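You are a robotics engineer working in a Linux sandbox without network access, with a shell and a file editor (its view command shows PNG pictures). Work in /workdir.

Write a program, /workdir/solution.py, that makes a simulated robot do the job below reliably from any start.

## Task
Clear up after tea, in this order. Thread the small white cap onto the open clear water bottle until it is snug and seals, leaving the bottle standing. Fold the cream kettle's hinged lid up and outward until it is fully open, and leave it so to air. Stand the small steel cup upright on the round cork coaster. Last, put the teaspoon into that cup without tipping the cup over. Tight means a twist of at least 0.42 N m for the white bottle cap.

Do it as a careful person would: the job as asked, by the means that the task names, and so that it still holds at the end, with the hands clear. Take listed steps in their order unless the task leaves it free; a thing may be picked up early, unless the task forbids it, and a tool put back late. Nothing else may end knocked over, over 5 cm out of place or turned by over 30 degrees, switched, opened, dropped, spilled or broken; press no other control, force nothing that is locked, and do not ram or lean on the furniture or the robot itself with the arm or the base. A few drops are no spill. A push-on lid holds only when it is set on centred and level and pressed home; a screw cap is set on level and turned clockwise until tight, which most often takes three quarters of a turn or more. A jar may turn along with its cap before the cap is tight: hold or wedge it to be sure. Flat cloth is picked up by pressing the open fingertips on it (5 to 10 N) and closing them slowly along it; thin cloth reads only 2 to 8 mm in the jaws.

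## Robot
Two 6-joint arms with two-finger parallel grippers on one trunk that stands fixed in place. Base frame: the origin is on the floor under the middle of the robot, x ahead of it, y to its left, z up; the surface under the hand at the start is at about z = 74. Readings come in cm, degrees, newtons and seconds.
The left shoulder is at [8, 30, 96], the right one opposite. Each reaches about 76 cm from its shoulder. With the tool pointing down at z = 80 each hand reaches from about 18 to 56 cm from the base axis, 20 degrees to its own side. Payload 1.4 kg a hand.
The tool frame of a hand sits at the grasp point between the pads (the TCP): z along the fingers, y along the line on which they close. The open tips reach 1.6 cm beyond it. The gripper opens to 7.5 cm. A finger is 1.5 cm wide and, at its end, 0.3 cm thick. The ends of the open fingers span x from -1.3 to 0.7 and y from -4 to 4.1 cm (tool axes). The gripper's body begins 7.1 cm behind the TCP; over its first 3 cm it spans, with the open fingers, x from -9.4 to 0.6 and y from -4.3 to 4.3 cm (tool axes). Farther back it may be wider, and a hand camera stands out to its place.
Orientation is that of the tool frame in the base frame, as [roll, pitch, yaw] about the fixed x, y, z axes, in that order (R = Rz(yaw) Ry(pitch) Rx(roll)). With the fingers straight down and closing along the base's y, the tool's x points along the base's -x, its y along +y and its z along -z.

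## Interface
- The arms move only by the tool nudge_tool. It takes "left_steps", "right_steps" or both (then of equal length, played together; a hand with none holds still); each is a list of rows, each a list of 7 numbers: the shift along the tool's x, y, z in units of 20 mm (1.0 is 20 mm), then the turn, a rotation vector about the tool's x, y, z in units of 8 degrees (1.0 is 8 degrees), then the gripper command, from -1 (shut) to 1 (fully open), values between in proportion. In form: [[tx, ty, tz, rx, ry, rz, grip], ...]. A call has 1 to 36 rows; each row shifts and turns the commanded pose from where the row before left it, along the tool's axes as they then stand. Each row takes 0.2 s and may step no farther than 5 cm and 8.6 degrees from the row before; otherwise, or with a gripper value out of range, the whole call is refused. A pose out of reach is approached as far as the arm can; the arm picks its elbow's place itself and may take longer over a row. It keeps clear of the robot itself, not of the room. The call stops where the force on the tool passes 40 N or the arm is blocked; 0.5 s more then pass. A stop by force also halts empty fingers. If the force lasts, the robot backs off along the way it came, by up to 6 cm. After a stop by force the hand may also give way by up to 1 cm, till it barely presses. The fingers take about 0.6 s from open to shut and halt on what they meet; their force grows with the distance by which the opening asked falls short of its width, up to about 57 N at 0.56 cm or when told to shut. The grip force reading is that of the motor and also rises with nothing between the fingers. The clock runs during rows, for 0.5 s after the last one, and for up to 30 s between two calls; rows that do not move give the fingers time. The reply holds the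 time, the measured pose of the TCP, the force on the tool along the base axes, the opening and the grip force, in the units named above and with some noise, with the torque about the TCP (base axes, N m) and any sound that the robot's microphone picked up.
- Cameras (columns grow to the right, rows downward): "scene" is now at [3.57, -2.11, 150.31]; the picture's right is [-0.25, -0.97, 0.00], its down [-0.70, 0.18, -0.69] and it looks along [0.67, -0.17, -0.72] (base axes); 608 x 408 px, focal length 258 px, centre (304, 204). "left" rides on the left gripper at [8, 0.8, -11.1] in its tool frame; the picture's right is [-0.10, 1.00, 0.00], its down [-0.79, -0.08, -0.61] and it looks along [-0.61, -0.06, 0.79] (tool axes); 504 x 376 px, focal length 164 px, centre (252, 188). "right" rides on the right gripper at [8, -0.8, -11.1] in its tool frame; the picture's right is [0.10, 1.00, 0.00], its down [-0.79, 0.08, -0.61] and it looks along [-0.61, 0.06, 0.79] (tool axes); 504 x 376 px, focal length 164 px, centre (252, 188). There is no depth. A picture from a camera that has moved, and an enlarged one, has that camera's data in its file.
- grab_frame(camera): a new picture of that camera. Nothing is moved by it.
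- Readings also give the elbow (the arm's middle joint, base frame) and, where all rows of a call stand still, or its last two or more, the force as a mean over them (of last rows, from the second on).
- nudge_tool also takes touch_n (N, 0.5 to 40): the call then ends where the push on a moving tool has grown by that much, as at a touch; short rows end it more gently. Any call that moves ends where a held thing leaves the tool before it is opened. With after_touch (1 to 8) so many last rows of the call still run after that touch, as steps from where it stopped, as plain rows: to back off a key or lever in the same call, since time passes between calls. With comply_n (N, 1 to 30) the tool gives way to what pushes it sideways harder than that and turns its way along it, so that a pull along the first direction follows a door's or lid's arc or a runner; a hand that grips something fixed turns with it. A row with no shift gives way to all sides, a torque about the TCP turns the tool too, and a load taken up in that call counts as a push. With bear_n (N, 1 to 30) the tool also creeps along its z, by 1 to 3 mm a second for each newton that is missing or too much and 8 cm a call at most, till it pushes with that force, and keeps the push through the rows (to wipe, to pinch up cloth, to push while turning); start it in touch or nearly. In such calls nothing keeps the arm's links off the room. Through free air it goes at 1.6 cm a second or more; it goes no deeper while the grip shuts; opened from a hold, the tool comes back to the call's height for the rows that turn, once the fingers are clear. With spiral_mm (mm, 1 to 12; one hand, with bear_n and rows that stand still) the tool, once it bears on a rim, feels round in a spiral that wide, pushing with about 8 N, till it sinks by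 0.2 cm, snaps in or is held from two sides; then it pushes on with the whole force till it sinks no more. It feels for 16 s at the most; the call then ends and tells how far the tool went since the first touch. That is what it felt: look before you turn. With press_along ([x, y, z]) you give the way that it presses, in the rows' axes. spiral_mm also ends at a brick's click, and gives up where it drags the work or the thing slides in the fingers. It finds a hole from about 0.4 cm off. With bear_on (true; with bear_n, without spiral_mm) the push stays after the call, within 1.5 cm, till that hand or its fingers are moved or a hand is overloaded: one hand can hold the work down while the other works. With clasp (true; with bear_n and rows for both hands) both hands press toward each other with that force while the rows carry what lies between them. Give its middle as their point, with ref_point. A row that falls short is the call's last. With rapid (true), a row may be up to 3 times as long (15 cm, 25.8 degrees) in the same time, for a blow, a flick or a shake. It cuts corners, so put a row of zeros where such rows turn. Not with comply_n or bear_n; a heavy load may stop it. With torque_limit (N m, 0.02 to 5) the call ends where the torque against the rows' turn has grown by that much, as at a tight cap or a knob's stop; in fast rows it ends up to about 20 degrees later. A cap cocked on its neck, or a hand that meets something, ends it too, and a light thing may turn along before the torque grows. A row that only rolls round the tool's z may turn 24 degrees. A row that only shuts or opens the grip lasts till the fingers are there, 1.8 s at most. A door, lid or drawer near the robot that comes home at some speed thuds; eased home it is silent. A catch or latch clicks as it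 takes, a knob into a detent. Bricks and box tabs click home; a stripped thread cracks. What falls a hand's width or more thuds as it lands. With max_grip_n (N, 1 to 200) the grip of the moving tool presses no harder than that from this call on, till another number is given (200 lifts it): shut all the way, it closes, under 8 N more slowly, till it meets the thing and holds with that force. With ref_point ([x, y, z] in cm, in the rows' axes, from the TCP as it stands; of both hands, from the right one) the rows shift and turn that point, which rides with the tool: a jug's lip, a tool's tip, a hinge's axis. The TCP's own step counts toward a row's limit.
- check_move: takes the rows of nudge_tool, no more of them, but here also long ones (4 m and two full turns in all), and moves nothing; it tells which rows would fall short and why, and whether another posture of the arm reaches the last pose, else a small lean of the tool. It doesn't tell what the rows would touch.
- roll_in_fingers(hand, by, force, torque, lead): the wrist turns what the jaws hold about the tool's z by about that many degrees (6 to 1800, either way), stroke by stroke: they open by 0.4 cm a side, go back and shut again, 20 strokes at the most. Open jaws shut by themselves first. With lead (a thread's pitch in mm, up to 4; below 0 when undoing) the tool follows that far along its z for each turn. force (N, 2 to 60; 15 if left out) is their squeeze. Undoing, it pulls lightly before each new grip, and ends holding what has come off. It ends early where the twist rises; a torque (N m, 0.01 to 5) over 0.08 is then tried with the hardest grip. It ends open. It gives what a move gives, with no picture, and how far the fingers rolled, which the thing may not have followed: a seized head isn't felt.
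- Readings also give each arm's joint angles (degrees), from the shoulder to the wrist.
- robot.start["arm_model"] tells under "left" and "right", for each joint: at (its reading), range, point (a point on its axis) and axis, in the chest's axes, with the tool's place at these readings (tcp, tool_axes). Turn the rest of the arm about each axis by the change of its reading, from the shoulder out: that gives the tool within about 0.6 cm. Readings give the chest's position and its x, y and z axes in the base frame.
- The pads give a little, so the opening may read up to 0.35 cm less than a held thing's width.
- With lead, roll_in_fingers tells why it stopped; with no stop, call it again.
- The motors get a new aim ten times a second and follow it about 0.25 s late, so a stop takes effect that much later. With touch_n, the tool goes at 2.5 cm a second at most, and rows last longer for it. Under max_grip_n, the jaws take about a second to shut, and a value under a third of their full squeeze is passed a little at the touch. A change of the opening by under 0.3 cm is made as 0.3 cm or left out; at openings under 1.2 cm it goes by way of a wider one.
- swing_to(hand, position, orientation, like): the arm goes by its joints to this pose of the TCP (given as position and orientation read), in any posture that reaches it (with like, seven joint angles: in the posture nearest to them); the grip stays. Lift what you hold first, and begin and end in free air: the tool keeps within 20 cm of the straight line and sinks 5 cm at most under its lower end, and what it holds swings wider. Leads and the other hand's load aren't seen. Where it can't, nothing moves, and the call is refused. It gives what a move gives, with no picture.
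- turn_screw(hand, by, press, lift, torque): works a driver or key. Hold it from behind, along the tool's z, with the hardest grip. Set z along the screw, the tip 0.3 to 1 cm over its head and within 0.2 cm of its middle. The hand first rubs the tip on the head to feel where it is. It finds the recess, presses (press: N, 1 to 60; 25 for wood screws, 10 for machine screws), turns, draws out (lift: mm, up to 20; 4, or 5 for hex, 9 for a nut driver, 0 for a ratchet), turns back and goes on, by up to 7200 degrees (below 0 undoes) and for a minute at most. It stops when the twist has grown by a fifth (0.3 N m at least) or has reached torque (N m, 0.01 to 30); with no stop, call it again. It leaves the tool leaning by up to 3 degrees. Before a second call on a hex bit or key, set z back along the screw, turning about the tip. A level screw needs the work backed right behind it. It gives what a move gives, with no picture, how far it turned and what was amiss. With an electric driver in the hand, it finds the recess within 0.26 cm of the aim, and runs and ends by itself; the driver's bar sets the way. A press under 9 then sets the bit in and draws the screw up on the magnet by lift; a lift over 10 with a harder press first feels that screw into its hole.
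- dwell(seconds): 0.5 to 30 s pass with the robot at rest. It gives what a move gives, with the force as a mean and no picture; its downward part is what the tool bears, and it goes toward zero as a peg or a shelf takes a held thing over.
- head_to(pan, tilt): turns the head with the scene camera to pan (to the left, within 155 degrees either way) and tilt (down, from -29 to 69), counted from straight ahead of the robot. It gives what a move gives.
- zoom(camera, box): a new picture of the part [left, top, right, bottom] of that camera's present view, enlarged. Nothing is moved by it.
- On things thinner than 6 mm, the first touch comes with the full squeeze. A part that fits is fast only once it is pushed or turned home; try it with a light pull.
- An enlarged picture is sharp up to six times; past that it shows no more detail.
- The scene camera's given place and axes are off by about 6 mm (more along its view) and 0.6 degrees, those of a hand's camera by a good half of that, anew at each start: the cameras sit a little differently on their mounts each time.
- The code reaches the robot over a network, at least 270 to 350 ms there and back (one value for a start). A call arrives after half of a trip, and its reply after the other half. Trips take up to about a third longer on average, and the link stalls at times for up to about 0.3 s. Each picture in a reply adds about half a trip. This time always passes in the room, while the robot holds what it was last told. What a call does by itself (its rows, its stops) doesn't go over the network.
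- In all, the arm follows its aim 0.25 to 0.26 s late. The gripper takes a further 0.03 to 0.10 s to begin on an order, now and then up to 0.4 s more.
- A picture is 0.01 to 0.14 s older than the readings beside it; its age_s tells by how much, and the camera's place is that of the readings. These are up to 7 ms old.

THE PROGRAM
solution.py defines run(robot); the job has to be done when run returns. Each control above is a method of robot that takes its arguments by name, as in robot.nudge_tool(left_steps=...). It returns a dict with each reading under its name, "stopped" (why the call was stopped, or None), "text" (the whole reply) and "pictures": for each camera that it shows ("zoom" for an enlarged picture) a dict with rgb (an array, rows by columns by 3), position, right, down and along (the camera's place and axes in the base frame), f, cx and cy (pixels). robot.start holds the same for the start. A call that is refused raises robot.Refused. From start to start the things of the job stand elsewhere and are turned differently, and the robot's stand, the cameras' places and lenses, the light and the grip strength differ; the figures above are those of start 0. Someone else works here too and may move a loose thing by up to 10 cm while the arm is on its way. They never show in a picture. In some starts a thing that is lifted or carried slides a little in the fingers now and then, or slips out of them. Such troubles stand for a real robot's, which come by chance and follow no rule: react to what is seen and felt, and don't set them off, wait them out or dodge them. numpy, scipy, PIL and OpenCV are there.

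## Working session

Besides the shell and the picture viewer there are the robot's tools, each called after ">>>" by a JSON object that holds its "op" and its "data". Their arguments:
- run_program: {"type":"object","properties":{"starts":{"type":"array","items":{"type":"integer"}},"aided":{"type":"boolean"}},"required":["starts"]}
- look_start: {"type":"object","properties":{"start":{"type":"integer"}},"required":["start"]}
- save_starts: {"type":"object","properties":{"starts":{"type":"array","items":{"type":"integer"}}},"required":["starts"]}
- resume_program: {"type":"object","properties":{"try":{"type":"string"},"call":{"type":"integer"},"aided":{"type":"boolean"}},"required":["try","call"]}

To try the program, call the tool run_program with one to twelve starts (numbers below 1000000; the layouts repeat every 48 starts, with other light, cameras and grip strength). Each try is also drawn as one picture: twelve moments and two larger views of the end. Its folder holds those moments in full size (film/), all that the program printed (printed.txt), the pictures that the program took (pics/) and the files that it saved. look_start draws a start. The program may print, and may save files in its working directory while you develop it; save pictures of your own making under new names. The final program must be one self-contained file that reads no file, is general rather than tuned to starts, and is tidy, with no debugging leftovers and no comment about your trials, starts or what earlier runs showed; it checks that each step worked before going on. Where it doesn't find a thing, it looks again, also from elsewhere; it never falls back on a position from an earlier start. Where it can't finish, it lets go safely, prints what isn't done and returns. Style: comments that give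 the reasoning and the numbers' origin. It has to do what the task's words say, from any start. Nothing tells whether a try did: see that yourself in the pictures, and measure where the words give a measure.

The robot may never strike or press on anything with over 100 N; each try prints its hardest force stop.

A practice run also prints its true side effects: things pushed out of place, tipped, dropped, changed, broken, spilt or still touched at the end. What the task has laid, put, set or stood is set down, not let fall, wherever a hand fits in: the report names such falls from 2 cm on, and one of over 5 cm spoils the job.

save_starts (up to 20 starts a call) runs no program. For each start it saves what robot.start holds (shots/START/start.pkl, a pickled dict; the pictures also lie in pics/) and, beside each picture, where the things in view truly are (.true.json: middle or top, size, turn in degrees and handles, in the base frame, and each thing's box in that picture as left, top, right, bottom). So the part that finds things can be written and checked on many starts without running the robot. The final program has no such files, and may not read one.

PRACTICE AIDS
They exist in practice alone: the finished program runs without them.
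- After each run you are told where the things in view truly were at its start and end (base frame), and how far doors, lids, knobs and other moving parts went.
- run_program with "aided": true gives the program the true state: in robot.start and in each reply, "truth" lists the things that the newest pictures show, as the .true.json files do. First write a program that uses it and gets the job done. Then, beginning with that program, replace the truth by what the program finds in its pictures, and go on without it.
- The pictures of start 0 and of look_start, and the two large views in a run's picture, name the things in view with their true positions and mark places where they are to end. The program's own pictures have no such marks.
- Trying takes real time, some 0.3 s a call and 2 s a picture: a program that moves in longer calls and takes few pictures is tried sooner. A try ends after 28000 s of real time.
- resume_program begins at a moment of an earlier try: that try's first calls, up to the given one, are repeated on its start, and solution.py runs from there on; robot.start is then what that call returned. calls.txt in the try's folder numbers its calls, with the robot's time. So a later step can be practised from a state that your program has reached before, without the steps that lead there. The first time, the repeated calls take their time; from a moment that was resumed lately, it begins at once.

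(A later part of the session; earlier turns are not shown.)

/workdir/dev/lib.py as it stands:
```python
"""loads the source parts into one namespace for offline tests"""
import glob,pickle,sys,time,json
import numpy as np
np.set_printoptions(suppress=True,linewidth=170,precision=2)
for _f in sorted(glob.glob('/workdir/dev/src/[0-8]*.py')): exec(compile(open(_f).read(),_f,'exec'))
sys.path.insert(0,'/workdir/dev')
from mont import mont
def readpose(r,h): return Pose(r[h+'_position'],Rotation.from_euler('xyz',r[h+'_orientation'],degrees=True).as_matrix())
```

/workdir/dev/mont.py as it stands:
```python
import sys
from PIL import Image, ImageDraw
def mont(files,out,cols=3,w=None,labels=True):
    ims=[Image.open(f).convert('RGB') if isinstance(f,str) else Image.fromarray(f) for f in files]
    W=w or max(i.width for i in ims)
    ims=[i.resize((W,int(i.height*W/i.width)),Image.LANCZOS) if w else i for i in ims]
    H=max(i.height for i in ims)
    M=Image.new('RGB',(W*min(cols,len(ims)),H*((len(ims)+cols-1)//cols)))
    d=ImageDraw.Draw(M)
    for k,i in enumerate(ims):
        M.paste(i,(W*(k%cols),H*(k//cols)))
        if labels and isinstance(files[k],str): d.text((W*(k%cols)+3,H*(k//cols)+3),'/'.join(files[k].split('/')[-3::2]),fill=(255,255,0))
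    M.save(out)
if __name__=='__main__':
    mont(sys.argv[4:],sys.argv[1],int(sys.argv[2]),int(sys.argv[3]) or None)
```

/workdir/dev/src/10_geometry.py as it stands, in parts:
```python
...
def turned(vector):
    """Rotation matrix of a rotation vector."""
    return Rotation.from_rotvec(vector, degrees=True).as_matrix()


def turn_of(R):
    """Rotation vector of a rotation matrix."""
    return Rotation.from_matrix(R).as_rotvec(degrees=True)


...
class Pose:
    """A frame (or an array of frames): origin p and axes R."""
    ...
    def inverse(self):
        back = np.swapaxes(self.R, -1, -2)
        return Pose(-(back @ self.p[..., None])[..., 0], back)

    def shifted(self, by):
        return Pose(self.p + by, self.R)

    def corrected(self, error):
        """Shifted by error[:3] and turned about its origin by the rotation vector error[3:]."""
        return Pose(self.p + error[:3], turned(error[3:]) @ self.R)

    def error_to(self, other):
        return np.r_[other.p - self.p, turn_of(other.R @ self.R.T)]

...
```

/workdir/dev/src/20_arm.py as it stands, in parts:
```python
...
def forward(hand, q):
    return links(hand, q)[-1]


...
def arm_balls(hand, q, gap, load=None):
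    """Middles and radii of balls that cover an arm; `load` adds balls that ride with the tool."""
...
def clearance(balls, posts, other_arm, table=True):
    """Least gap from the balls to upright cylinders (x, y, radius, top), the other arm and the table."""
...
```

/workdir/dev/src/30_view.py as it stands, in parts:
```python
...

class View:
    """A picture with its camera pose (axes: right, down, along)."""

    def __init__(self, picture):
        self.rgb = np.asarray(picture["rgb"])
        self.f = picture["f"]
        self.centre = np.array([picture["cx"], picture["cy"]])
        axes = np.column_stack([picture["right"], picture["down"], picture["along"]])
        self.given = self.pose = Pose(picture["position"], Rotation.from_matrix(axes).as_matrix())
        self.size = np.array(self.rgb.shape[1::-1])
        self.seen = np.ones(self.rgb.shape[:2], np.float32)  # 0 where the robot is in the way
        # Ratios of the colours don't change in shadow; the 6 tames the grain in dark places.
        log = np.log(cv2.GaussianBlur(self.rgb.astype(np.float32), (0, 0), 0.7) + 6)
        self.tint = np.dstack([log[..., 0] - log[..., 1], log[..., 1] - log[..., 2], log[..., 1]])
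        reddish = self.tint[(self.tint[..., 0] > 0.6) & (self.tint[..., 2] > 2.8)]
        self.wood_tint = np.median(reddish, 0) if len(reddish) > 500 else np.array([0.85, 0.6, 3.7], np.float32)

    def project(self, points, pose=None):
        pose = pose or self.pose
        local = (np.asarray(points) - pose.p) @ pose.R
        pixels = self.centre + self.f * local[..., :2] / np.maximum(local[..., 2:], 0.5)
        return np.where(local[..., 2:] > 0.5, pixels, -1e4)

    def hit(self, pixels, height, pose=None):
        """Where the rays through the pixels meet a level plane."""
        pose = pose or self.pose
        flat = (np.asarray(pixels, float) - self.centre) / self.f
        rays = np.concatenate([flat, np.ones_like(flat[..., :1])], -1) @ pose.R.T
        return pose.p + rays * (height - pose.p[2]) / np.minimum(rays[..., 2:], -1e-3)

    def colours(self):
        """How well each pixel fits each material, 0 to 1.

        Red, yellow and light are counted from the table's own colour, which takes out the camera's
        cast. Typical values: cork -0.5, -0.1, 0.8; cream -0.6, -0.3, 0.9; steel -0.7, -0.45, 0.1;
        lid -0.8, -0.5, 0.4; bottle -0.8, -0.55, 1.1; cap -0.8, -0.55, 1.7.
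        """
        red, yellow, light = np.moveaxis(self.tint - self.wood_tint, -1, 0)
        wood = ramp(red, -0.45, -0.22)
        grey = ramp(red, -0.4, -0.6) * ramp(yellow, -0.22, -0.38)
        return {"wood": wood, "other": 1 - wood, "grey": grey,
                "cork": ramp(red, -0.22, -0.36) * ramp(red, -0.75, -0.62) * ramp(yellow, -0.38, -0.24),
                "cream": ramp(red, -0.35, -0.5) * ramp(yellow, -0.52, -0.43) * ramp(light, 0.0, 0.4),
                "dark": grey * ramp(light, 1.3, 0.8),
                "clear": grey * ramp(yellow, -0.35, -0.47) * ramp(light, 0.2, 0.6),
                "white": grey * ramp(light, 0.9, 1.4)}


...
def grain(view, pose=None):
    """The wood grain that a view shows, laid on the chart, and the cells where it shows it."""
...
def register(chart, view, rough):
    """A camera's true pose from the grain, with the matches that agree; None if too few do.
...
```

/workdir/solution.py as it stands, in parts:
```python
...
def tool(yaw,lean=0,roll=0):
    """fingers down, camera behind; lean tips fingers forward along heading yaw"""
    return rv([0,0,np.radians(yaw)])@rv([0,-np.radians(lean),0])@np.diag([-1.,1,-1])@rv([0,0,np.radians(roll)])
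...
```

```bash
cd /workdir
cat > dev/src/50_hand.py <<'E'

# ---------------------------------------------------------------------------- one arm

class Setback(Exception):
    """An attempt didn't work; the step looks again and starts over."""


# What parts an arm from its readings: six joint offsets, the shift and tilt of its base, the wrist's
# sag at a level hand, and the shift and turn of its camera. The spreads follow the robot's data.
ERROR_USUAL = np.r_[np.zeros(11), 0.5, np.zeros(6)]
ERROR_SPREAD = np.array([1, 1, 1, 3, 3, 3, 0.8, 0.8, 0.2, 0.8, 0.8, 0.15, 0.3, 0.3, 0.3, 0.35, 0.35, 0.35])


class Arm:
    """Moves one arm in true coordinates, that is, with its calibrated errors taken out."""

    def __init__(self, rig, hand):
        self.rig, self.hand = rig, hand
        self.errors = ERROR_USUAL.copy()
        self.mount = self.read.inverse() @ View(rig.readings["pictures"][hand]).given
        self.sightings = []  # joint angles, view, pixels and table points of each registered picture
        self.grip = 1.0
        self.load = None  # balls (tool axes) of what the hand carries

    @property
    def read(self):
        angles = self.rig.readings[self.hand + "_orientation"]
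        return Pose(self.rig.readings[self.hand + "_position"],
                    Rotation.from_euler("xyz", angles, degrees=True).as_matrix())

    @property
    def q(self):
        return inverse(self.hand, self.read)

    @property
    def pose(self):
        return self.true_pose(self.q)

    @property
    def gap(self):
        return self.rig.readings[self.hand + "_finger_gap"]

    @property
    def force(self):
        return np.array(self.rig.readings[self.hand + "_force"])

    def base(self, errors):
        R = turned([errors[9], errors[10], 0])
        return Pose(ARM_BASE[self.hand] + errors[6:9] - R @ ARM_BASE[self.hand], R)

    @staticmethod
    def offsets(q, errors):
        sag = errors[11] * np.sin(np.radians(q[..., 1:4].sum(-1, keepdims=True)))
        return errors[:6] + sag * np.eye(6)[3]

    def true_pose(self, q, errors=None):
        errors = self.errors if errors is None else errors
        return self.base(errors) @ forward(self.hand, q + self.offsets(q, errors))

    def camera(self, q, errors=None):
        errors = self.errors if errors is None else errors
        return self.true_pose(q, errors) @ self.mount.corrected(errors[12:])

    def joints(self, pose):
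        """The joint readings at which the tool truly has this pose."""
        q = inverse(self.hand, self.base(self.errors).inverse() @ pose)
        return q - self.offsets(q, self.errors)

    def slack(self, q):
        """Room to the ends of the joints' ranges, for the motors and for the links alike."""
        return np.minimum(slack(q), slack(q + self.offsets(q, self.errors)))

    def balls(self, q=None, gap=None, load=None):
        q = self.q if q is None else q
        middles, radii = arm_balls(self.hand, q + self.offsets(q, self.errors), self.gap if gap is None else gap,
                                   self.load if load is None else load)
        return self.base(self.errors).at(middles), radii

    def room(self, q, gap=None, load=None, but=(), at_work=False):
        """Clearance of the arm at joint angles q from the known things, except those in `but`.

        At work the fingertips may come down to the table.
        """
        middles, radii = self.balls(q, gap, load)
        posts = [post for name, thing in self.rig.things.items() if name not in but for post in thing.posts()]
        room = clearance((middles, radii), posts, self.rig.arms[OTHER[self.hand]].balls(), table=False)
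        above = middles[..., 2] - radii - TABLE
        if at_work:
            above = above + 3.0 * (np.linalg.norm(middles - self.true_pose(q).p[..., None, :], axis=-1) < 5.5)
        return np.minimum(room, above.min(-1))

    def rows(self, poses, step, turn):
        """Rows of nudge_tool that lead from the present reading through poses (as they'd be read)."""
        rows, here = [], self.read
        for there in poses:
            shift, spin = there.p - here.p, turn_of(here.R.T @ there.R)
            count = int(max(1, np.ceil(np.linalg.norm(shift) / step), np.ceil(np.linalg.norm(spin) / turn)))
            for k in range(count):
                axes = here.R @ turned(spin * k / count)
                rows.append([*(axes.T @ shift / count / 2), *(spin / count / 8), self.grip])
            here = there
        return [[float(value) for value in row] for row in rows]

    def play(self, rows, **options):
        """Runs rows; returns why they were stopped, or None."""
        for first in range(0, len(rows), 36):
            reply = self.rig.call("nudge_tool", **{self.hand + "_steps": rows[first:first + 36]}, **options)
            if reply["stopped"]:
                return reply["stopped"]
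        return None

    def slide(self, *poses, step=1.5, turn=5.0, **options):
        """Straight through true poses, by at most `step` cm and `turn` degrees in 0.2 s."""
        return self.play(self.rows([forward(self.hand, self.joints(pose)) for pose in poses], step, turn), **options)

    def settle(self, pose, within=0.08, tries=6):
        """Repeats the last bit of the way till the joints' friction is overcome."""
        for _ in range(tries):
            miss = self.pose.error_to(pose)
            if np.linalg.norm(miss[:3]) < within and np.linalg.norm(miss[3:]) < 1.0:
                break
            if self.slide(pose):
                raise Setback(f"the {self.hand} hand was stopped")

    def reach(self, pose, within=0.08, **pace):
        if self.slide(pose, **pace):
            raise Setback(f"the {self.hand} hand was stopped")
        self.settle(pose, within)

    def jaws(self, gap, squeeze=None):
        """Sets the opening; with `squeeze` (N) the jaws shut and hold with that force."""
        self.grip = float(np.clip(2 * gap / OPEN - 1, -1, 1))
        options = {} if squeeze is None else {"max_grip_n": squeeze}
        self.play([[0.0] * 6 + [self.grip]], **options)

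    def route(self, goal):
        """Joint angles along a clear way to the joint angles `goal`, or None.

        The way is the shortest through a cloud of random postures, whose links are checked only
        as they are needed. It keeps 2.5 cm clear, less near an end that has less.
        """
        ends = np.array([self.q, goal])
        end_room, end_points = self.room(ends), self.true_pose(ends).p

        def clear(q):
            away = np.linalg.norm(self.true_pose(q).p[:, None] - end_points, axis=-1)
            return self.room(q) >= np.minimum(2.5, (end_room - 0.25 + 0.15 * away).min(-1))

        def between(a, b):
            return np.linspace(a, b, int(np.abs(b - a).max() / 2.5) + 2)

        if clear(between(*ends)).all():
            return between(*ends)
        rng = np.random.default_rng(0)
        for spread, count in ((1.0, 300), (2.0, 900)):
            share = np.clip(rng.uniform(-0.3, 1.3, (count, 1)), 0, 1)
            cloud = ends[0] + share * (ends[1] - ends[0])
            cloud += spread * rng.normal(size=(count, 6)) * rng.uniform(0.2, 1, (count, 1)) * [12, 16, 16, 16, 10, 15]
            tips = self.true_pose(cloud).p
            # Over the part of the table whose things are known, and not toward the robot's own trunk.
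            fit = (self.slack(cloud) > 2) & (tips[:, 0] > 20) & (np.abs(tips[:, 1]) < 45) & clear(cloud)
            nodes = np.vstack([ends, cloud[fit]])
            cost = np.linalg.norm((nodes[:, None] - nodes) * [1, 1, 0.7, 0.5, 0.4, 0.25], axis=-1) ** 1.15
            checked = set()
            for _ in range(400):
                length, before = dijkstra(cost, indices=1, return_predecessors=True)
                if not np.isfinite(length[0]):
                    break
                way = [0]
                while way[-1] != 1:
                    way.append(before[way[-1]])
                legs = list(zip(way, way[1:]))
                blocked = [leg for leg in legs if leg not in checked and not clear(between(*nodes[list(leg)])).all()]
                if not blocked:
                    return np.vstack([between(*nodes[list(leg)]) for leg in legs])
                checked.update(legs)
                for a, b in blocked:
                    cost[a, b] = cost[b, a] = 0
        return None

    def travel(self, pose, step=3.0):
        """Goes to a pose in free air, round whatever is in the way."""
        way = self.route(self.joints(pose))
        if way is None:
            raise Setback(f"no clear way for the {self.hand} hand")
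        path, poses, last = forward(self.hand, way), [], self.read
        for k in range(len(way) - 1):
            ahead = last.error_to(path[k + 1])
            if np.linalg.norm(ahead[:3]) > step or np.linalg.norm(ahead[3:]) > 7:
                last = path[k]
                poses.append(last)
        if self.play(self.rows(poses + [path[-1]], step, 7.0)):
            raise Setback(f"the {self.hand} hand was stopped on its way")
        self.settle(pose, within=0.5, tries=2)

    def park(self):
        """Back and outward, where the arm hides nothing on the table from the head."""
        self.travel(Pose([27, 38 * SIDE[self.hand], 97], aim(15 * SIDE[self.hand])))

    def grain_misses(self, errors, ground=None):
        """How far, under these errors, the registered pictures' grain lies from where it belongs."""
        cameras = self.camera(np.array([seen[0] for seen in self.sightings]), errors)
        misses = []
        for k, (_, view, pixels, points) in enumerate(self.sightings):
            points = points if ground is None else ground(points)
            # The angle is what is measured: 1 mm at 20 cm is about what the model leaves over.
            scale = 0.005 * np.linalg.norm(points - cameras.p[k], axis=1, keepdims=True) + 0.1
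            misses.append(((view.hit(pixels, TABLE, cameras[k]) - points)[:, :2] / scale).ravel())
        return misses

    def refit(self):
        """Fits the errors to all registered pictures; the newest, nearest to the work, counts most."""
        def misses(errors):
            *older, newest = self.grain_misses(errors)
            return np.concatenate(older + [2.5 * newest, (errors - ERROR_USUAL) / ERROR_SPREAD])

        self.errors = least_squares(misses, self.errors, x_scale=ERROR_SPREAD, max_nfev=6).x

E
cat > dev/src/60_rig.py <<'E'

# ---------------------------------------------------------------------------- the whole robot

class Rig:
    """The robot, its calibration and what it knows of the table."""

    def __init__(self, robot):
        self.robot, self.readings = robot, robot.start
        self.things = {}
        self.arms = {hand: Arm(self, hand) for hand in SIDE}
        self.head_error = np.zeros(6)
        self.whole = {}  # the newest whole picture of each camera
        self.chart = None

    def call(self, name, **arguments):
        reply = getattr(self.robot, name)(**arguments)
        if "left_position" in reply:
            self.readings = reply
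        return reply

    def picture(self, camera, box=None):
        """A new view with its true pose, and with the arms masked."""
        if box is None:
            view = self.whole[camera] = View(self.call("grab_frame", camera=camera)["pictures"][camera])
        else:
            view = View(self.call("zoom", camera=camera, box=[float(edge) for edge in box])["pictures"]["zoom"])
            view.wood_tint = view.wood_tint if view.wood_seen else self.whole[camera].wood_tint
        if camera == "scene":
            view.pose = view.given.corrected(self.head_error)
        else:
            view.pose = self.arms[camera].camera(self.arms[camera].q)
        for hand, arm in self.arms.items():
            if hand == camera:
                view.hide_own_hand(arm.pose, arm.gap)
            else:
                view.hide_balls(*arm.balls())
        return view

    def close_up(self, camera, points, margin=1.0):
        """A view enlarged so that it holds the points with `margin` cm to spare."""
        whole = self.whole[camera]
        pose = whole.pose if camera == "scene" else self.arms[camera].camera(self.arms[camera].q)
        points = np.reshape(points, (-1, 3))
        pixels = whole.project(points, pose)
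        spare = margin * whole.f / max(((points - pose.p) @ pose.R[:, 2]).min(), 5)
        low, high = pixels.min(0) - spare, pixels.max(0) + spare
        size = whole.size * np.clip(((high - low) / whole.size).max(), 1 / 6, 1)
        corner = np.clip((low + high - size) / 2, 0, whole.size - size)
        return self.picture(camera, [*corner, *(corner + size)])

    def sight(self, arm, rough=False):
        """A whole picture from a free hand, whose grain also refines that arm's calibration."""
        view = self.picture(arm.hand)
        found = register(self.chart, view, rough)
        if found and (rough or np.linalg.norm(view.pose.error_to(found[0])[:3]) < 1.5):
            some = np.linspace(0, len(found[1]) - 1, min(40, len(found[1]) // 2)).astype(int)
            arm.sightings.append((arm.q, view, found[1][some], found[2][some]))
            arm.refit()
            view.pose = arm.camera(arm.q)
        return view

    def draw_chart(self, views):
        """Merges the grain in the head's views; sharper views count more."""
        layers = [(*grain(view), view.f ** 2) for view in views]
        weight = sum(shown * sharp for _, shown, sharp in layers)
        merged = sum(streaks * shown * sharp for streaks, shown, sharp in layers) / (weight + 1)
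        self.chart = merged.astype(np.float32), (weight > 0).astype(np.float32)

    def calibrate(self):
        """Finds the errors of both arms and of the head's camera.

        The table's grain is the target: the head charts it, and the hands look at it from postures
        that work all joints. These lie above the bottle's height and short of the kettle.
        """
        for arm in self.arms.values():
            arm.slide(arm.pose.shifted(9 * UP))
            arm.park()
        self.call("head_to", pan=0, tilt=55)
        self.picture("scene")
        views = [self.close_up("scene", [[18, y, TABLE], [18, y + 45, TABLE], [80, y + 22, TABLE]]) for y in (-45, 0)]
        self.draw_chart(views)
        for hand, arm in self.arms.items():
            side = SIDE[hand]
            self.sight(arm, rough=True)
            for x, y, z, heading, lean, bank in ((36, 24, 98, 65, 0, 0), (45, 22, 101, -5, 42, 0),
                                                 (43, 2, 100, -35, 22, 0), (30, 4, 98, -60, 5, 20),
                                                 (34, 16, 98, -100, 0, 0), (26, 24, 98, -20, 5, -22)):
                arm.travel(Pose([x, y * side, z], aim(heading * side, lean, bank * side)))
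                self.sight(arm, rough=True)
            arm.park()
            if len(arm.sightings) < 3:
                raise Setback(f"the {hand} hand's camera shows too little of the table")
        head, arms = views[0], list(self.arms.values())

        def ground(head_error):
            return lambda points: head.hit(head.project(points), TABLE, head.pose.corrected(head_error))

        def misses(x):
            parts = [x[:6] / 0.6]
            for arm, errors in zip(arms, x[6:].reshape(2, -1)):
                parts += arm.grain_misses(errors, ground(x[:6])) + [(errors - ERROR_USUAL) / ERROR_SPREAD]
            return np.concatenate(parts)

        x = least_squares(misses, np.concatenate([np.zeros(6)] + [arm.errors for arm in arms]), max_nfev=10).x
        for arm, errors in zip(arms, x[6:].reshape(2, -1)):
            arm.errors = errors
            arm.sightings = [(*seen[:3], ground(x[:6])(seen[3])) for seen in arm.sightings]
        self.head_error = x[:6]
        for view in views + [self.whole["scene"]]:
            view.pose = view.given.corrected(self.head_error)
        self.draw_chart(views)

E
python3 - <<'E'
p='/workdir/dev/src/30_view.py'; s=open(p).read()
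s=s.replace('''        self.wood_tint = np.median(reddish, 0) if len(reddish) > 500 else np.array([0.85, 0.6, 3.7], np.float32)
''','''        self.wood_seen = len(reddish) > 5000
        self.wood_tint = np.median(reddish, 0) if self.wood_seen else np.array([0.85, 0.6, 3.7], np.float32)
''')
s=s.replace('''    def colours(self):''','''    def hide_balls(self, middles, radii):
        depth = (middles - self.pose.p) @ self.pose.R[:, 2]
        for pixel, radius, away in zip(self.project(middles), radii, depth):
            if away > 2 * radius and np.abs(pixel).max() < 5000:
                cv2.circle(self.seen, tuple(int(v) for v in pixel), int(1.15 * self.f * radius / away), 0, -1)

    def hide_own_hand(self, tool, gap):
        finger = FINGER_OUTLINE + [0, gap / 2, 0]
        for corners in (finger, finger * [1, -1, 1], PALM_OUTLINE):
            pixels = np.clip(self.project(tool.at(corners)), -5000, 5000)
            cv2.fillConvexPoly(self.seen, cv2.convexHull(pixels.astype(np.int32)), 0)

    def colours(self):''')
s=s.replace('''class View:''','''# What a hand's camera sees of the hand itself (tool axes; a finger's y counts outward from its pad).
FINGER_OUTLINE = np.array([[0.5, -0.15, 1.9], [0.5, 0.55, 1.9], [-1.2, -0.15, 1.6], [-5.5, -0.15, -5.0],
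                           [0.7, -0.15, -7.0], [0.7, 3.4, -6.5], [0.7, 3.4, -8.5]])
PALM_OUTLINE = np.array([[x, y, z] for x in (0.7, -9.4) for y in (-5.5, 5.5) for z in (-7.0, -14.0)])


class View:''')
open(p,'w').write(s)
E
cat > dev/src/90_debug.py <<'E'

# ---- dev only
import pickle as _pk, time as _time
_LOG = open('log.txt', 'w'); _REC = []; _TRUTH = {}; _STATE = {'n': 0, 'rig': None}
np.set_printoptions(suppress=True, linewidth=170, precision=2)
def log(*a): print(*a, file=_LOG, flush=True)
_call, _picture, _init = Rig.call, Rig.picture, Rig.__init__
def _dinit(self, robot):
    _STATE['rig'] = self
    for t in robot.start.get('truth', []): _TRUTH[t['name']] = t
    _init(self, robot)
def _dcall(self, name, **k):
    r = _call(self, name, **k); _STATE['n'] += 1
    for t in r.get('truth', []): _TRUTH[t['name']] = t
    if 'left_position' in r:
        for h in ('left', 'right'):
            if h + '_steps' in k or k.get('hand') == h:
                extra = '|'.join(l for l in r['text'].split('\n') if not l.startswith(('left_', 'right_', 'chest', 'head', 'time', 'left joints', 'right joints')))
                P = self.arms[h].pose
                log(f"  #{_STATE['n']} {r['time_s']} {h[0]} n={len(k.get(h + '_steps', []))}", P.p, 'F', r[h + '_force'], 'T', r[h + '_ft_torque'], 'g', r[h + '_finger_gap'], r[h + '_finger_force'], {a: b for a, b in k.items() if not a.endswith('_steps')} or '', extra[:330])
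    return r
def _dpicture(self, camera, box=None):
    v = _picture(self, camera, box)
    import sys
    fr = sys._getframe(1); names = []
    while fr and len(names) < 4: names.append(fr.f_code.co_name); fr = fr.f_back
    _REC.append(dict(n=_STATE['n'], cam=camera, view=v, by=names, tag=_STATE.get('tag'), truth=dict(_TRUTH), zoom=box is not None,
                     arms={h: (a.pose.p, a.pose.R, a.gap, a.q) for h, a in self.arms.items()}))
    return v
Rig.call, Rig.picture, Rig.__init__ = _dcall, _dpicture, _dinit
def dump():
    out = []
    for d in _REC:
        d = dict(d); v = d.pop('view')
        d.update(f=v.f, centre=v.centre, pose=(v.pose.p, v.pose.R), given=(v.given.p, v.given.R), wood=v.wood_tint, seen=cv2.imencode('.png', np.uint8(v.seen))[1])
        out.append(d)
    rig = _STATE['rig']
    _pk.dump(dict(rec=out, errors={h: a.errors for h, a in rig.arms.items()}, head=rig.head_error, chart=rig.chart and [np.float16(c) for c in rig.chart]), open('rec.pkl', 'wb'))
E
cat >> dev/lib.py <<'E'
from PIL import Image
def load(run):
    d=glob.glob(f'/workdir/runs/{run}*')[0] if not run.startswith('/') else run
    A=pickle.load(open(d+'/rec.pkl','rb')); A['dir']=d
    for r in A['rec']: r['dir']=d
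    return A
def viewof(r):
    f=glob.glob(f"{r['dir']}/pics/{r['n']:03d}_*.png")[0]; R=r['given'][1]
    v=View(dict(rgb=np.array(Image.open(f).convert('RGB')),f=r['f'],cx=r['centre'][0],cy=r['centre'][1],position=r['given'][0],right=R[:,0],down=R[:,1],along=R[:,2]))
    v.pose=Pose(*r['pose']); v.wood_tint=r['wood']; v.seen=cv2.imdecode(r['seen'],0).astype(np.float32); return v
E
cat > dev/e4.py <<'E'
def run(robot):
    rig=Rig(robot); t=_time.time()
    rig.calibrate(); log('head',rig.head_error,_time.time()-t)
    for h,a in rig.arms.items(): log(h,len(a.sightings),a.errors,[round(float(m.std()),2) for m in a.grain_misses(a.errors)])
    _STATE['tag']='over'; rig.close_up('scene',[[18,-40,74],[18,40,74],[80,0,97],[60,-45,74],[60,40,74]])
    for n,r,hh in(('water bottle',4,18),('white bottle cap',3,2),('steel cup',4,5),('coaster',5,1),('teaspoon',7,1),('kettle',11,23)):
        c=_TRUTH[n]['centre']; _STATE['tag']=n
        rig.close_up('scene',[[c[0]+a*r,c[1]+b*r,74+z] for a,b in((1,0),(-1,0),(0,1),(0,-1)) for z in(0,hh)],2)
    for h,a in rig.arms.items():
        a.travel(Pose([27,22*SIDE[h],98],aim(-20*SIDE[h],5,-15*SIDE[h])))
        _STATE['tag']='tips'; rig.close_up(h,a.pose.at([[0,4,1.6],[0,-4,1.6]]),1)
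    dump()
E
cat > dev/build.sh <<'E'
#!/bin/bash
# build.sh final | build.sh extra.py...
cd /workdir
if [ "$1" = final ]; then cat dev/src/[0-8]*.py > solution.py; else cat dev/src/*.py "$@" > solution.py; fi
python3 -m py_compile solution.py && wc -l solution.py
E
chmod +x dev/build.sh; dev/build.sh dev/e4.py
```

```text
726 solution.py
```

>>> {"op": "run_program", "data": {"starts": [3], "aided": true}}

```text
start 3: the program ran to its end; ended at 87 s after 60 calls; force stops 0; side effects: none; picture: runs/009_start3/film.png
truly, at the start (base frame, cm): water bottle middle [41.3, 8.6, 82.9], turned 54.0 degrees; kettle lid middle [64.5, 8.1, 93.9], turned to -0.0 degrees (shut 0.0, open 82.0); steel cup middle [55.5, -23.4, 76.6], turned 111.0 degrees; coaster middle [51.3, -4.7, 74.3], turned 46.0 degrees; teaspoon middle [42.8, -16.1, 74.7], turned 101.0 degrees; white bottle cap middle [38.8, 19.2, 74.8], turned -135.0 degrees; wipe pack lid middle [37.5, 53.8, 79.0], turned to -0.0 degrees (shut 0.0, open 150.0); wet wipe pack middle [37.4, 53.7, 76.6], turned 157.0 degrees; steel flask middle [63.0, 52.9, 84.6], turned 105.0 degrees; kettle middle [66.5, 10.1, 83.8], turned 45.0 degrees; blue bottle cap middle [76.1, 32.2, 89.8], turned -135.0 degrees; frosted bottle middle [76.1, 32.2, 82.1], turned -135.0 degrees; white strainer collar middle [55.5, 64.5, 75.8], turned -135.0 degrees; crumpled wipe middle [48.7, 71.2, 74.8], its own corners [[51.7, 77.5, 74.5], [43.8, 73.5, 75.0], [44.7, 64.2, 74.9], [55.6, 76.0, 74.3]], 51% lying open
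truly, at the end (base frame, cm): water bottle middle [41.3, 8.6, 82.9], turned 54.0 degrees; kettle lid middle [64.5, 8.1, 93.9], turned to -0.0 degrees (shut 0.0, open 82.0); steel cup middle [55.5, -23.4, 76.6], turned 111.0 degrees; coaster middle [51.3, -4.7, 74.3], turned 46.0 degrees; teaspoon middle [42.8, -16.1, 74.7], turned 101.0 degrees; white bottle cap middle [38.8, 19.2, 74.8], turned -135.0 degrees; wipe pack lid middle [37.5, 53.8, 79.0], turned to -0.0 degrees (shut 0.0, open 150.0); wet wipe pack middle [37.4, 53.7, 76.6], turned 157.0 degrees; kettle middle [66.5, 10.1, 83.8], turned 45.0 degrees
truly, parts that move: kettle lid turns from 0 (shut) to 82 (open) degrees: -0 at the start, -0 to -0 on the way, -0 at the end; wipe pack lid turns from 0 (shut) to 150 (open) degrees: -0 at the start, -0 to -0 on the way, -0 at the end; kettle switch turns from 0 (shut) to 14 (open) degrees: -0 at the start, -0 to -0 on the way, -0 at the end
```

```bash
cd /workdir; grep -v '^  #' runs/009_start3/log.txt; grep '^  #' runs/009_start3/log.txt | cut -c1-150 | head -12; cd dev; python3 - <<'E'
from lib import *
A=load('009_start3'); ims=[]
for r in A['rec']:
    v=viewof(r); im=v.rgb.copy(); im[v.seen==0,2]=160; ims.append(im)
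print(len(ims)); mont([ims[i] for i in (0,1,3,5,7,10,12,15,17,24,25)],'v.png',4,440)
E
```

```text
head [-0.09 -0.03  0.29  0.26  0.42  0.43] 78.05292272567749
left 7 [-0.    0.31  0.74  2.96 -0.93 -4.53  0.7   0.57 -0.04  0.33 -0.56  0.36 -0.14 -0.22 -0.2   0.2   0.09 -0.  ] [0.23, 0.17, 0.31, 0.22, 0.17, 0.22, 0.37]
right 7 [-0.2   0.18  0.24 -0.49 -2.39  0.4  -0.53 -0.52  0.08 -0.26 -0.47  0.55 -0.05 -0.04 -0.09  0.24  0.44  0.02] [0.2, 0.2, 0.24, 0.21, 0.19, 0.16, 0.27]
  #1 2.1 l n=7 [39.98 30.22 97.04] F [-2.7, 0.5, -1.9] T [0.03, -0.01, 0.01] g 7.49 0.1  
  #2 4.4 l n=7 [26.9  37.91 97.38] F [2.4, 1.1, 0.6] T [0.02, 0.02, -0.04] g 7.49 0.0  
  #3 6.6 r n=7 [ 39.56 -30.24  96.88] F [-0.1, 0.0, -2.3] T [0.03, -0.03, -0.03] g 7.49 0.0  
  #4 8.9 r n=7 [ 27.15 -38.03  97.4 ] F [2.8, -0.4, 2.1] T [-0.02, 0.02, -0.06] g 7.49 0.0  
  #10 15.1 l n=7 [35.86 24.19 98.09] F [-5.4, 1.8, -2.6] T [-0.02, 0.0, -0.06] g 7.49 0.1  
  #12 19.3 l n=13 [ 45.4   22.04 100.72] F [3.1, -0.1, 1.4] T [-0.04, 0.08, -0.04] g 7.49 0.0  
  #13 20.4 l n=1 [ 44.95  21.95 101.07] F [2.8, -0.9, 0.9] T [-0.07, 0.07, 0.02] g 7.49 0.1  
  #15 23.9 l n=10 [ 42.99   2.09 100.34] F [-6.1, 6.0, -3.7] T [-0.05, -0.05, 0.04] g 7.49 0.0  
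  #16 25.0 l n=1 [42.92  1.9  99.95] F [-5.9, 4.8, -4.5] T [-0.04, -0.05, 0.05] g 7.49 0.1  
  #18 27.6 l n=5 [29.97  3.91 97.22] F [4.4, -7.0, 2.2] T [0.0, 0.1, -0.01] g 7.49 0.0  
  #19 28.6 l n=1 [29.88  4.22 97.63] F [0.3, 0.5, -2.8] T [-0.08, 0.04, -0.01] g 7.49 0.1  
  #21 31.6 l n=7 [34.33 15.7  98.81] F [4.7, -4.7, 2.8] T [0.01, -0.05, 0.08] g 7.49 0.1  Traceback (most recent call last):
  File "<stdin>", line 4, in <module>
  File "/workdir/dev/lib.py", line 16, in viewof
    f=glob.glob(f"{r['dir']}/pics/{r['n']:03d}_*.png")[0]; R=r['given'][1]
      ~~~~~~~~~~~~~~~~~~~~~~~~~~~~~~~~~~~~~~~~~~~~~~~~^^^
IndexError: list index out of range
```

View /workdir/dev/v.png

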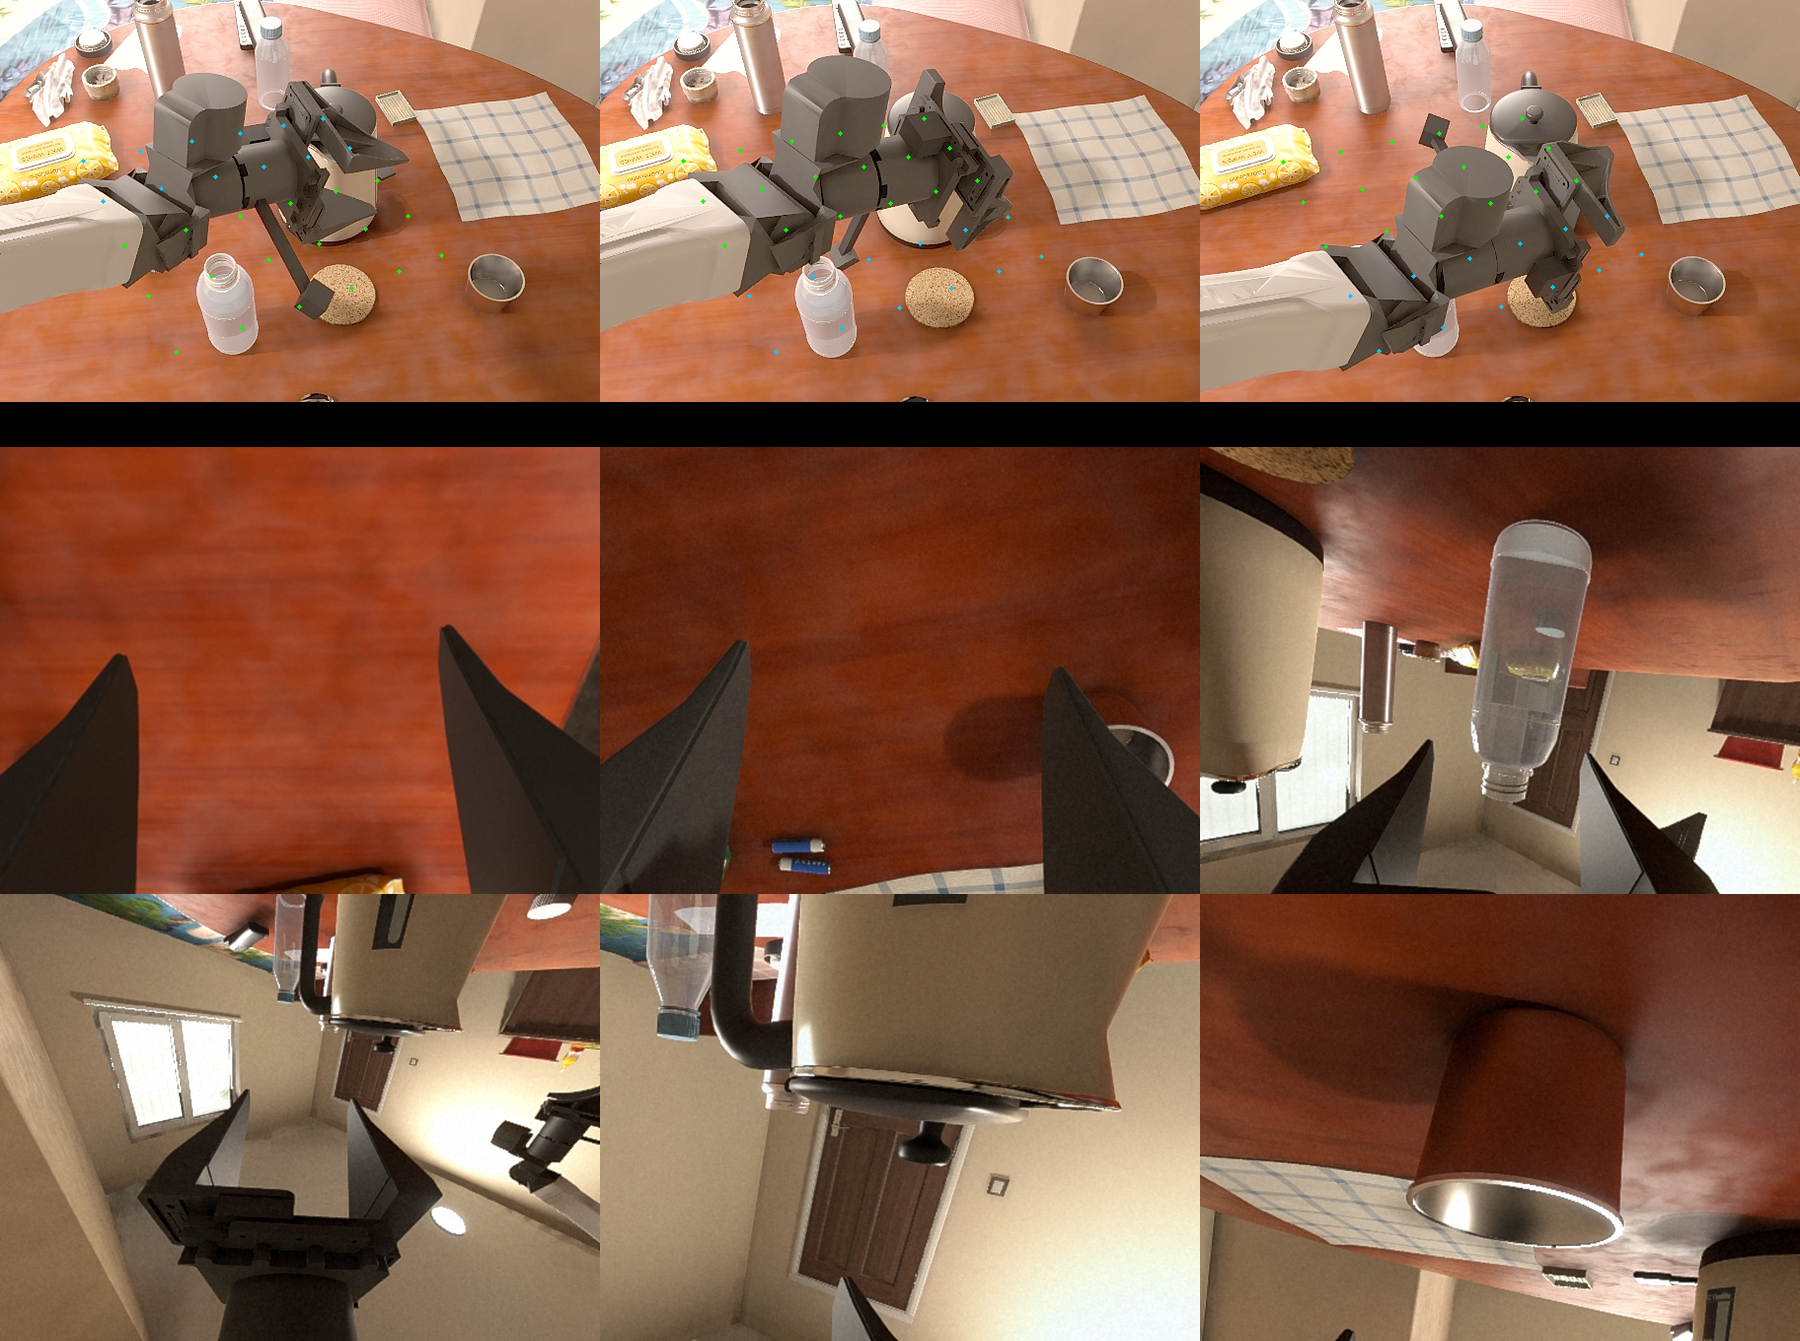

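```bash
cd /workdir; ls runs/009_start3/pics | grep png | tr '\n' ' '; cd dev; python3 - <<'E'
from lib import *
A=load('009_start3'); print([r['n'] for r in A['rec']])
E
df -h /workdir | tail -1; du -sh /workdir/runs/*
```

```text
000_left.png 000_right.png 000_scene.png 007_scene.png 008_zoom.png 009_zoom.png 010_left.png 012_left.png 016_left.png 020_left.png 023_left.png 027_left.png 030_left.png 032_right.png 035_right.png 039_right.png 042_right.png 047_right.png 051_right.png 055_right.png 059_zoom.png 060_zoom.png 061_zoom.png 062_zoom.png 063_zoom.png 064_zoom.png 065_zoom.png 069_zoom.png 072_zoom.png [6, 7, 8, 9, 11, 14, 17, 20, 23, 25, 27, 29, 32, 35, 39, 42, 45, 48, 49, 50, 51, 52, 53, 54, 57, 60]
/dev/vda        252G  1.6G   80G   2% /
940K	/workdir/runs/002_start1
5.7M	/workdir/runs/004_start1
8.1M	/workdir/runs/005_start1
5.0M	/workdir/runs/006_start0
48M	/workdir/runs/007_start0
48M	/workdir/runs/007_start2
20M	/workdir/runs/008_start5
14M	/workdir/runs/009_start3
```

```bash
cd /workdir; head -16 runs/009_start3/calls.txt | tr '\n' ';'; cd dev; python3 - <<'E'
s=open('lib.py').read()
s=s.replace("    for r in A['rec']: r['dir']=d\n","    fs=sorted((f for f in glob.glob(d+'/pics/*.png') if int(f.split('/')[-1].split('_')[0])>0),key=lambda f:int(f.split('/')[-1].split('_')[0]))[-len(A['rec']):]\n    for r,f in zip(A['rec'],fs): r['dir']=d; r['file']=f\n")
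s=s.replace('''f=glob.glob(f"{r['dir']}/pics/{r['n']:03d}_*.png")[0]''',"f=r['file']")
open('lib.py','w').write(s)
E
python3 - <<'E'
from lib import *
A=load('009_start3'); ims=[]
for r in A['rec']:
    v=viewof(r); im=v.rgb.copy(); im[v.seen==0,2]=160; ims.append(im)
print(len(ims)); mont([ims[i] for i in (0,1,3,5,7,10,12,15,17,24,25)],'v.png',4,400)
E
```

```text
1 2.1 s nudge_tool;2 4.4 s nudge_tool;3 6.6 s nudge_tool;4 8.9 s nudge_tool;5 10.4 s head_to;6 10.8 s grab_frame;7 11.3 s zoom;8 11.9 s zoom;9 12.5 s grab_frame;10 15.1 s nudge_tool;11 15.5 s grab_frame;12 19.3 s nudge_tool;13 20.4 s nudge_tool;14 20.7 s grab_frame;15 23.9 s nudge_tool;16 25.0 s nudge_tool;26
```

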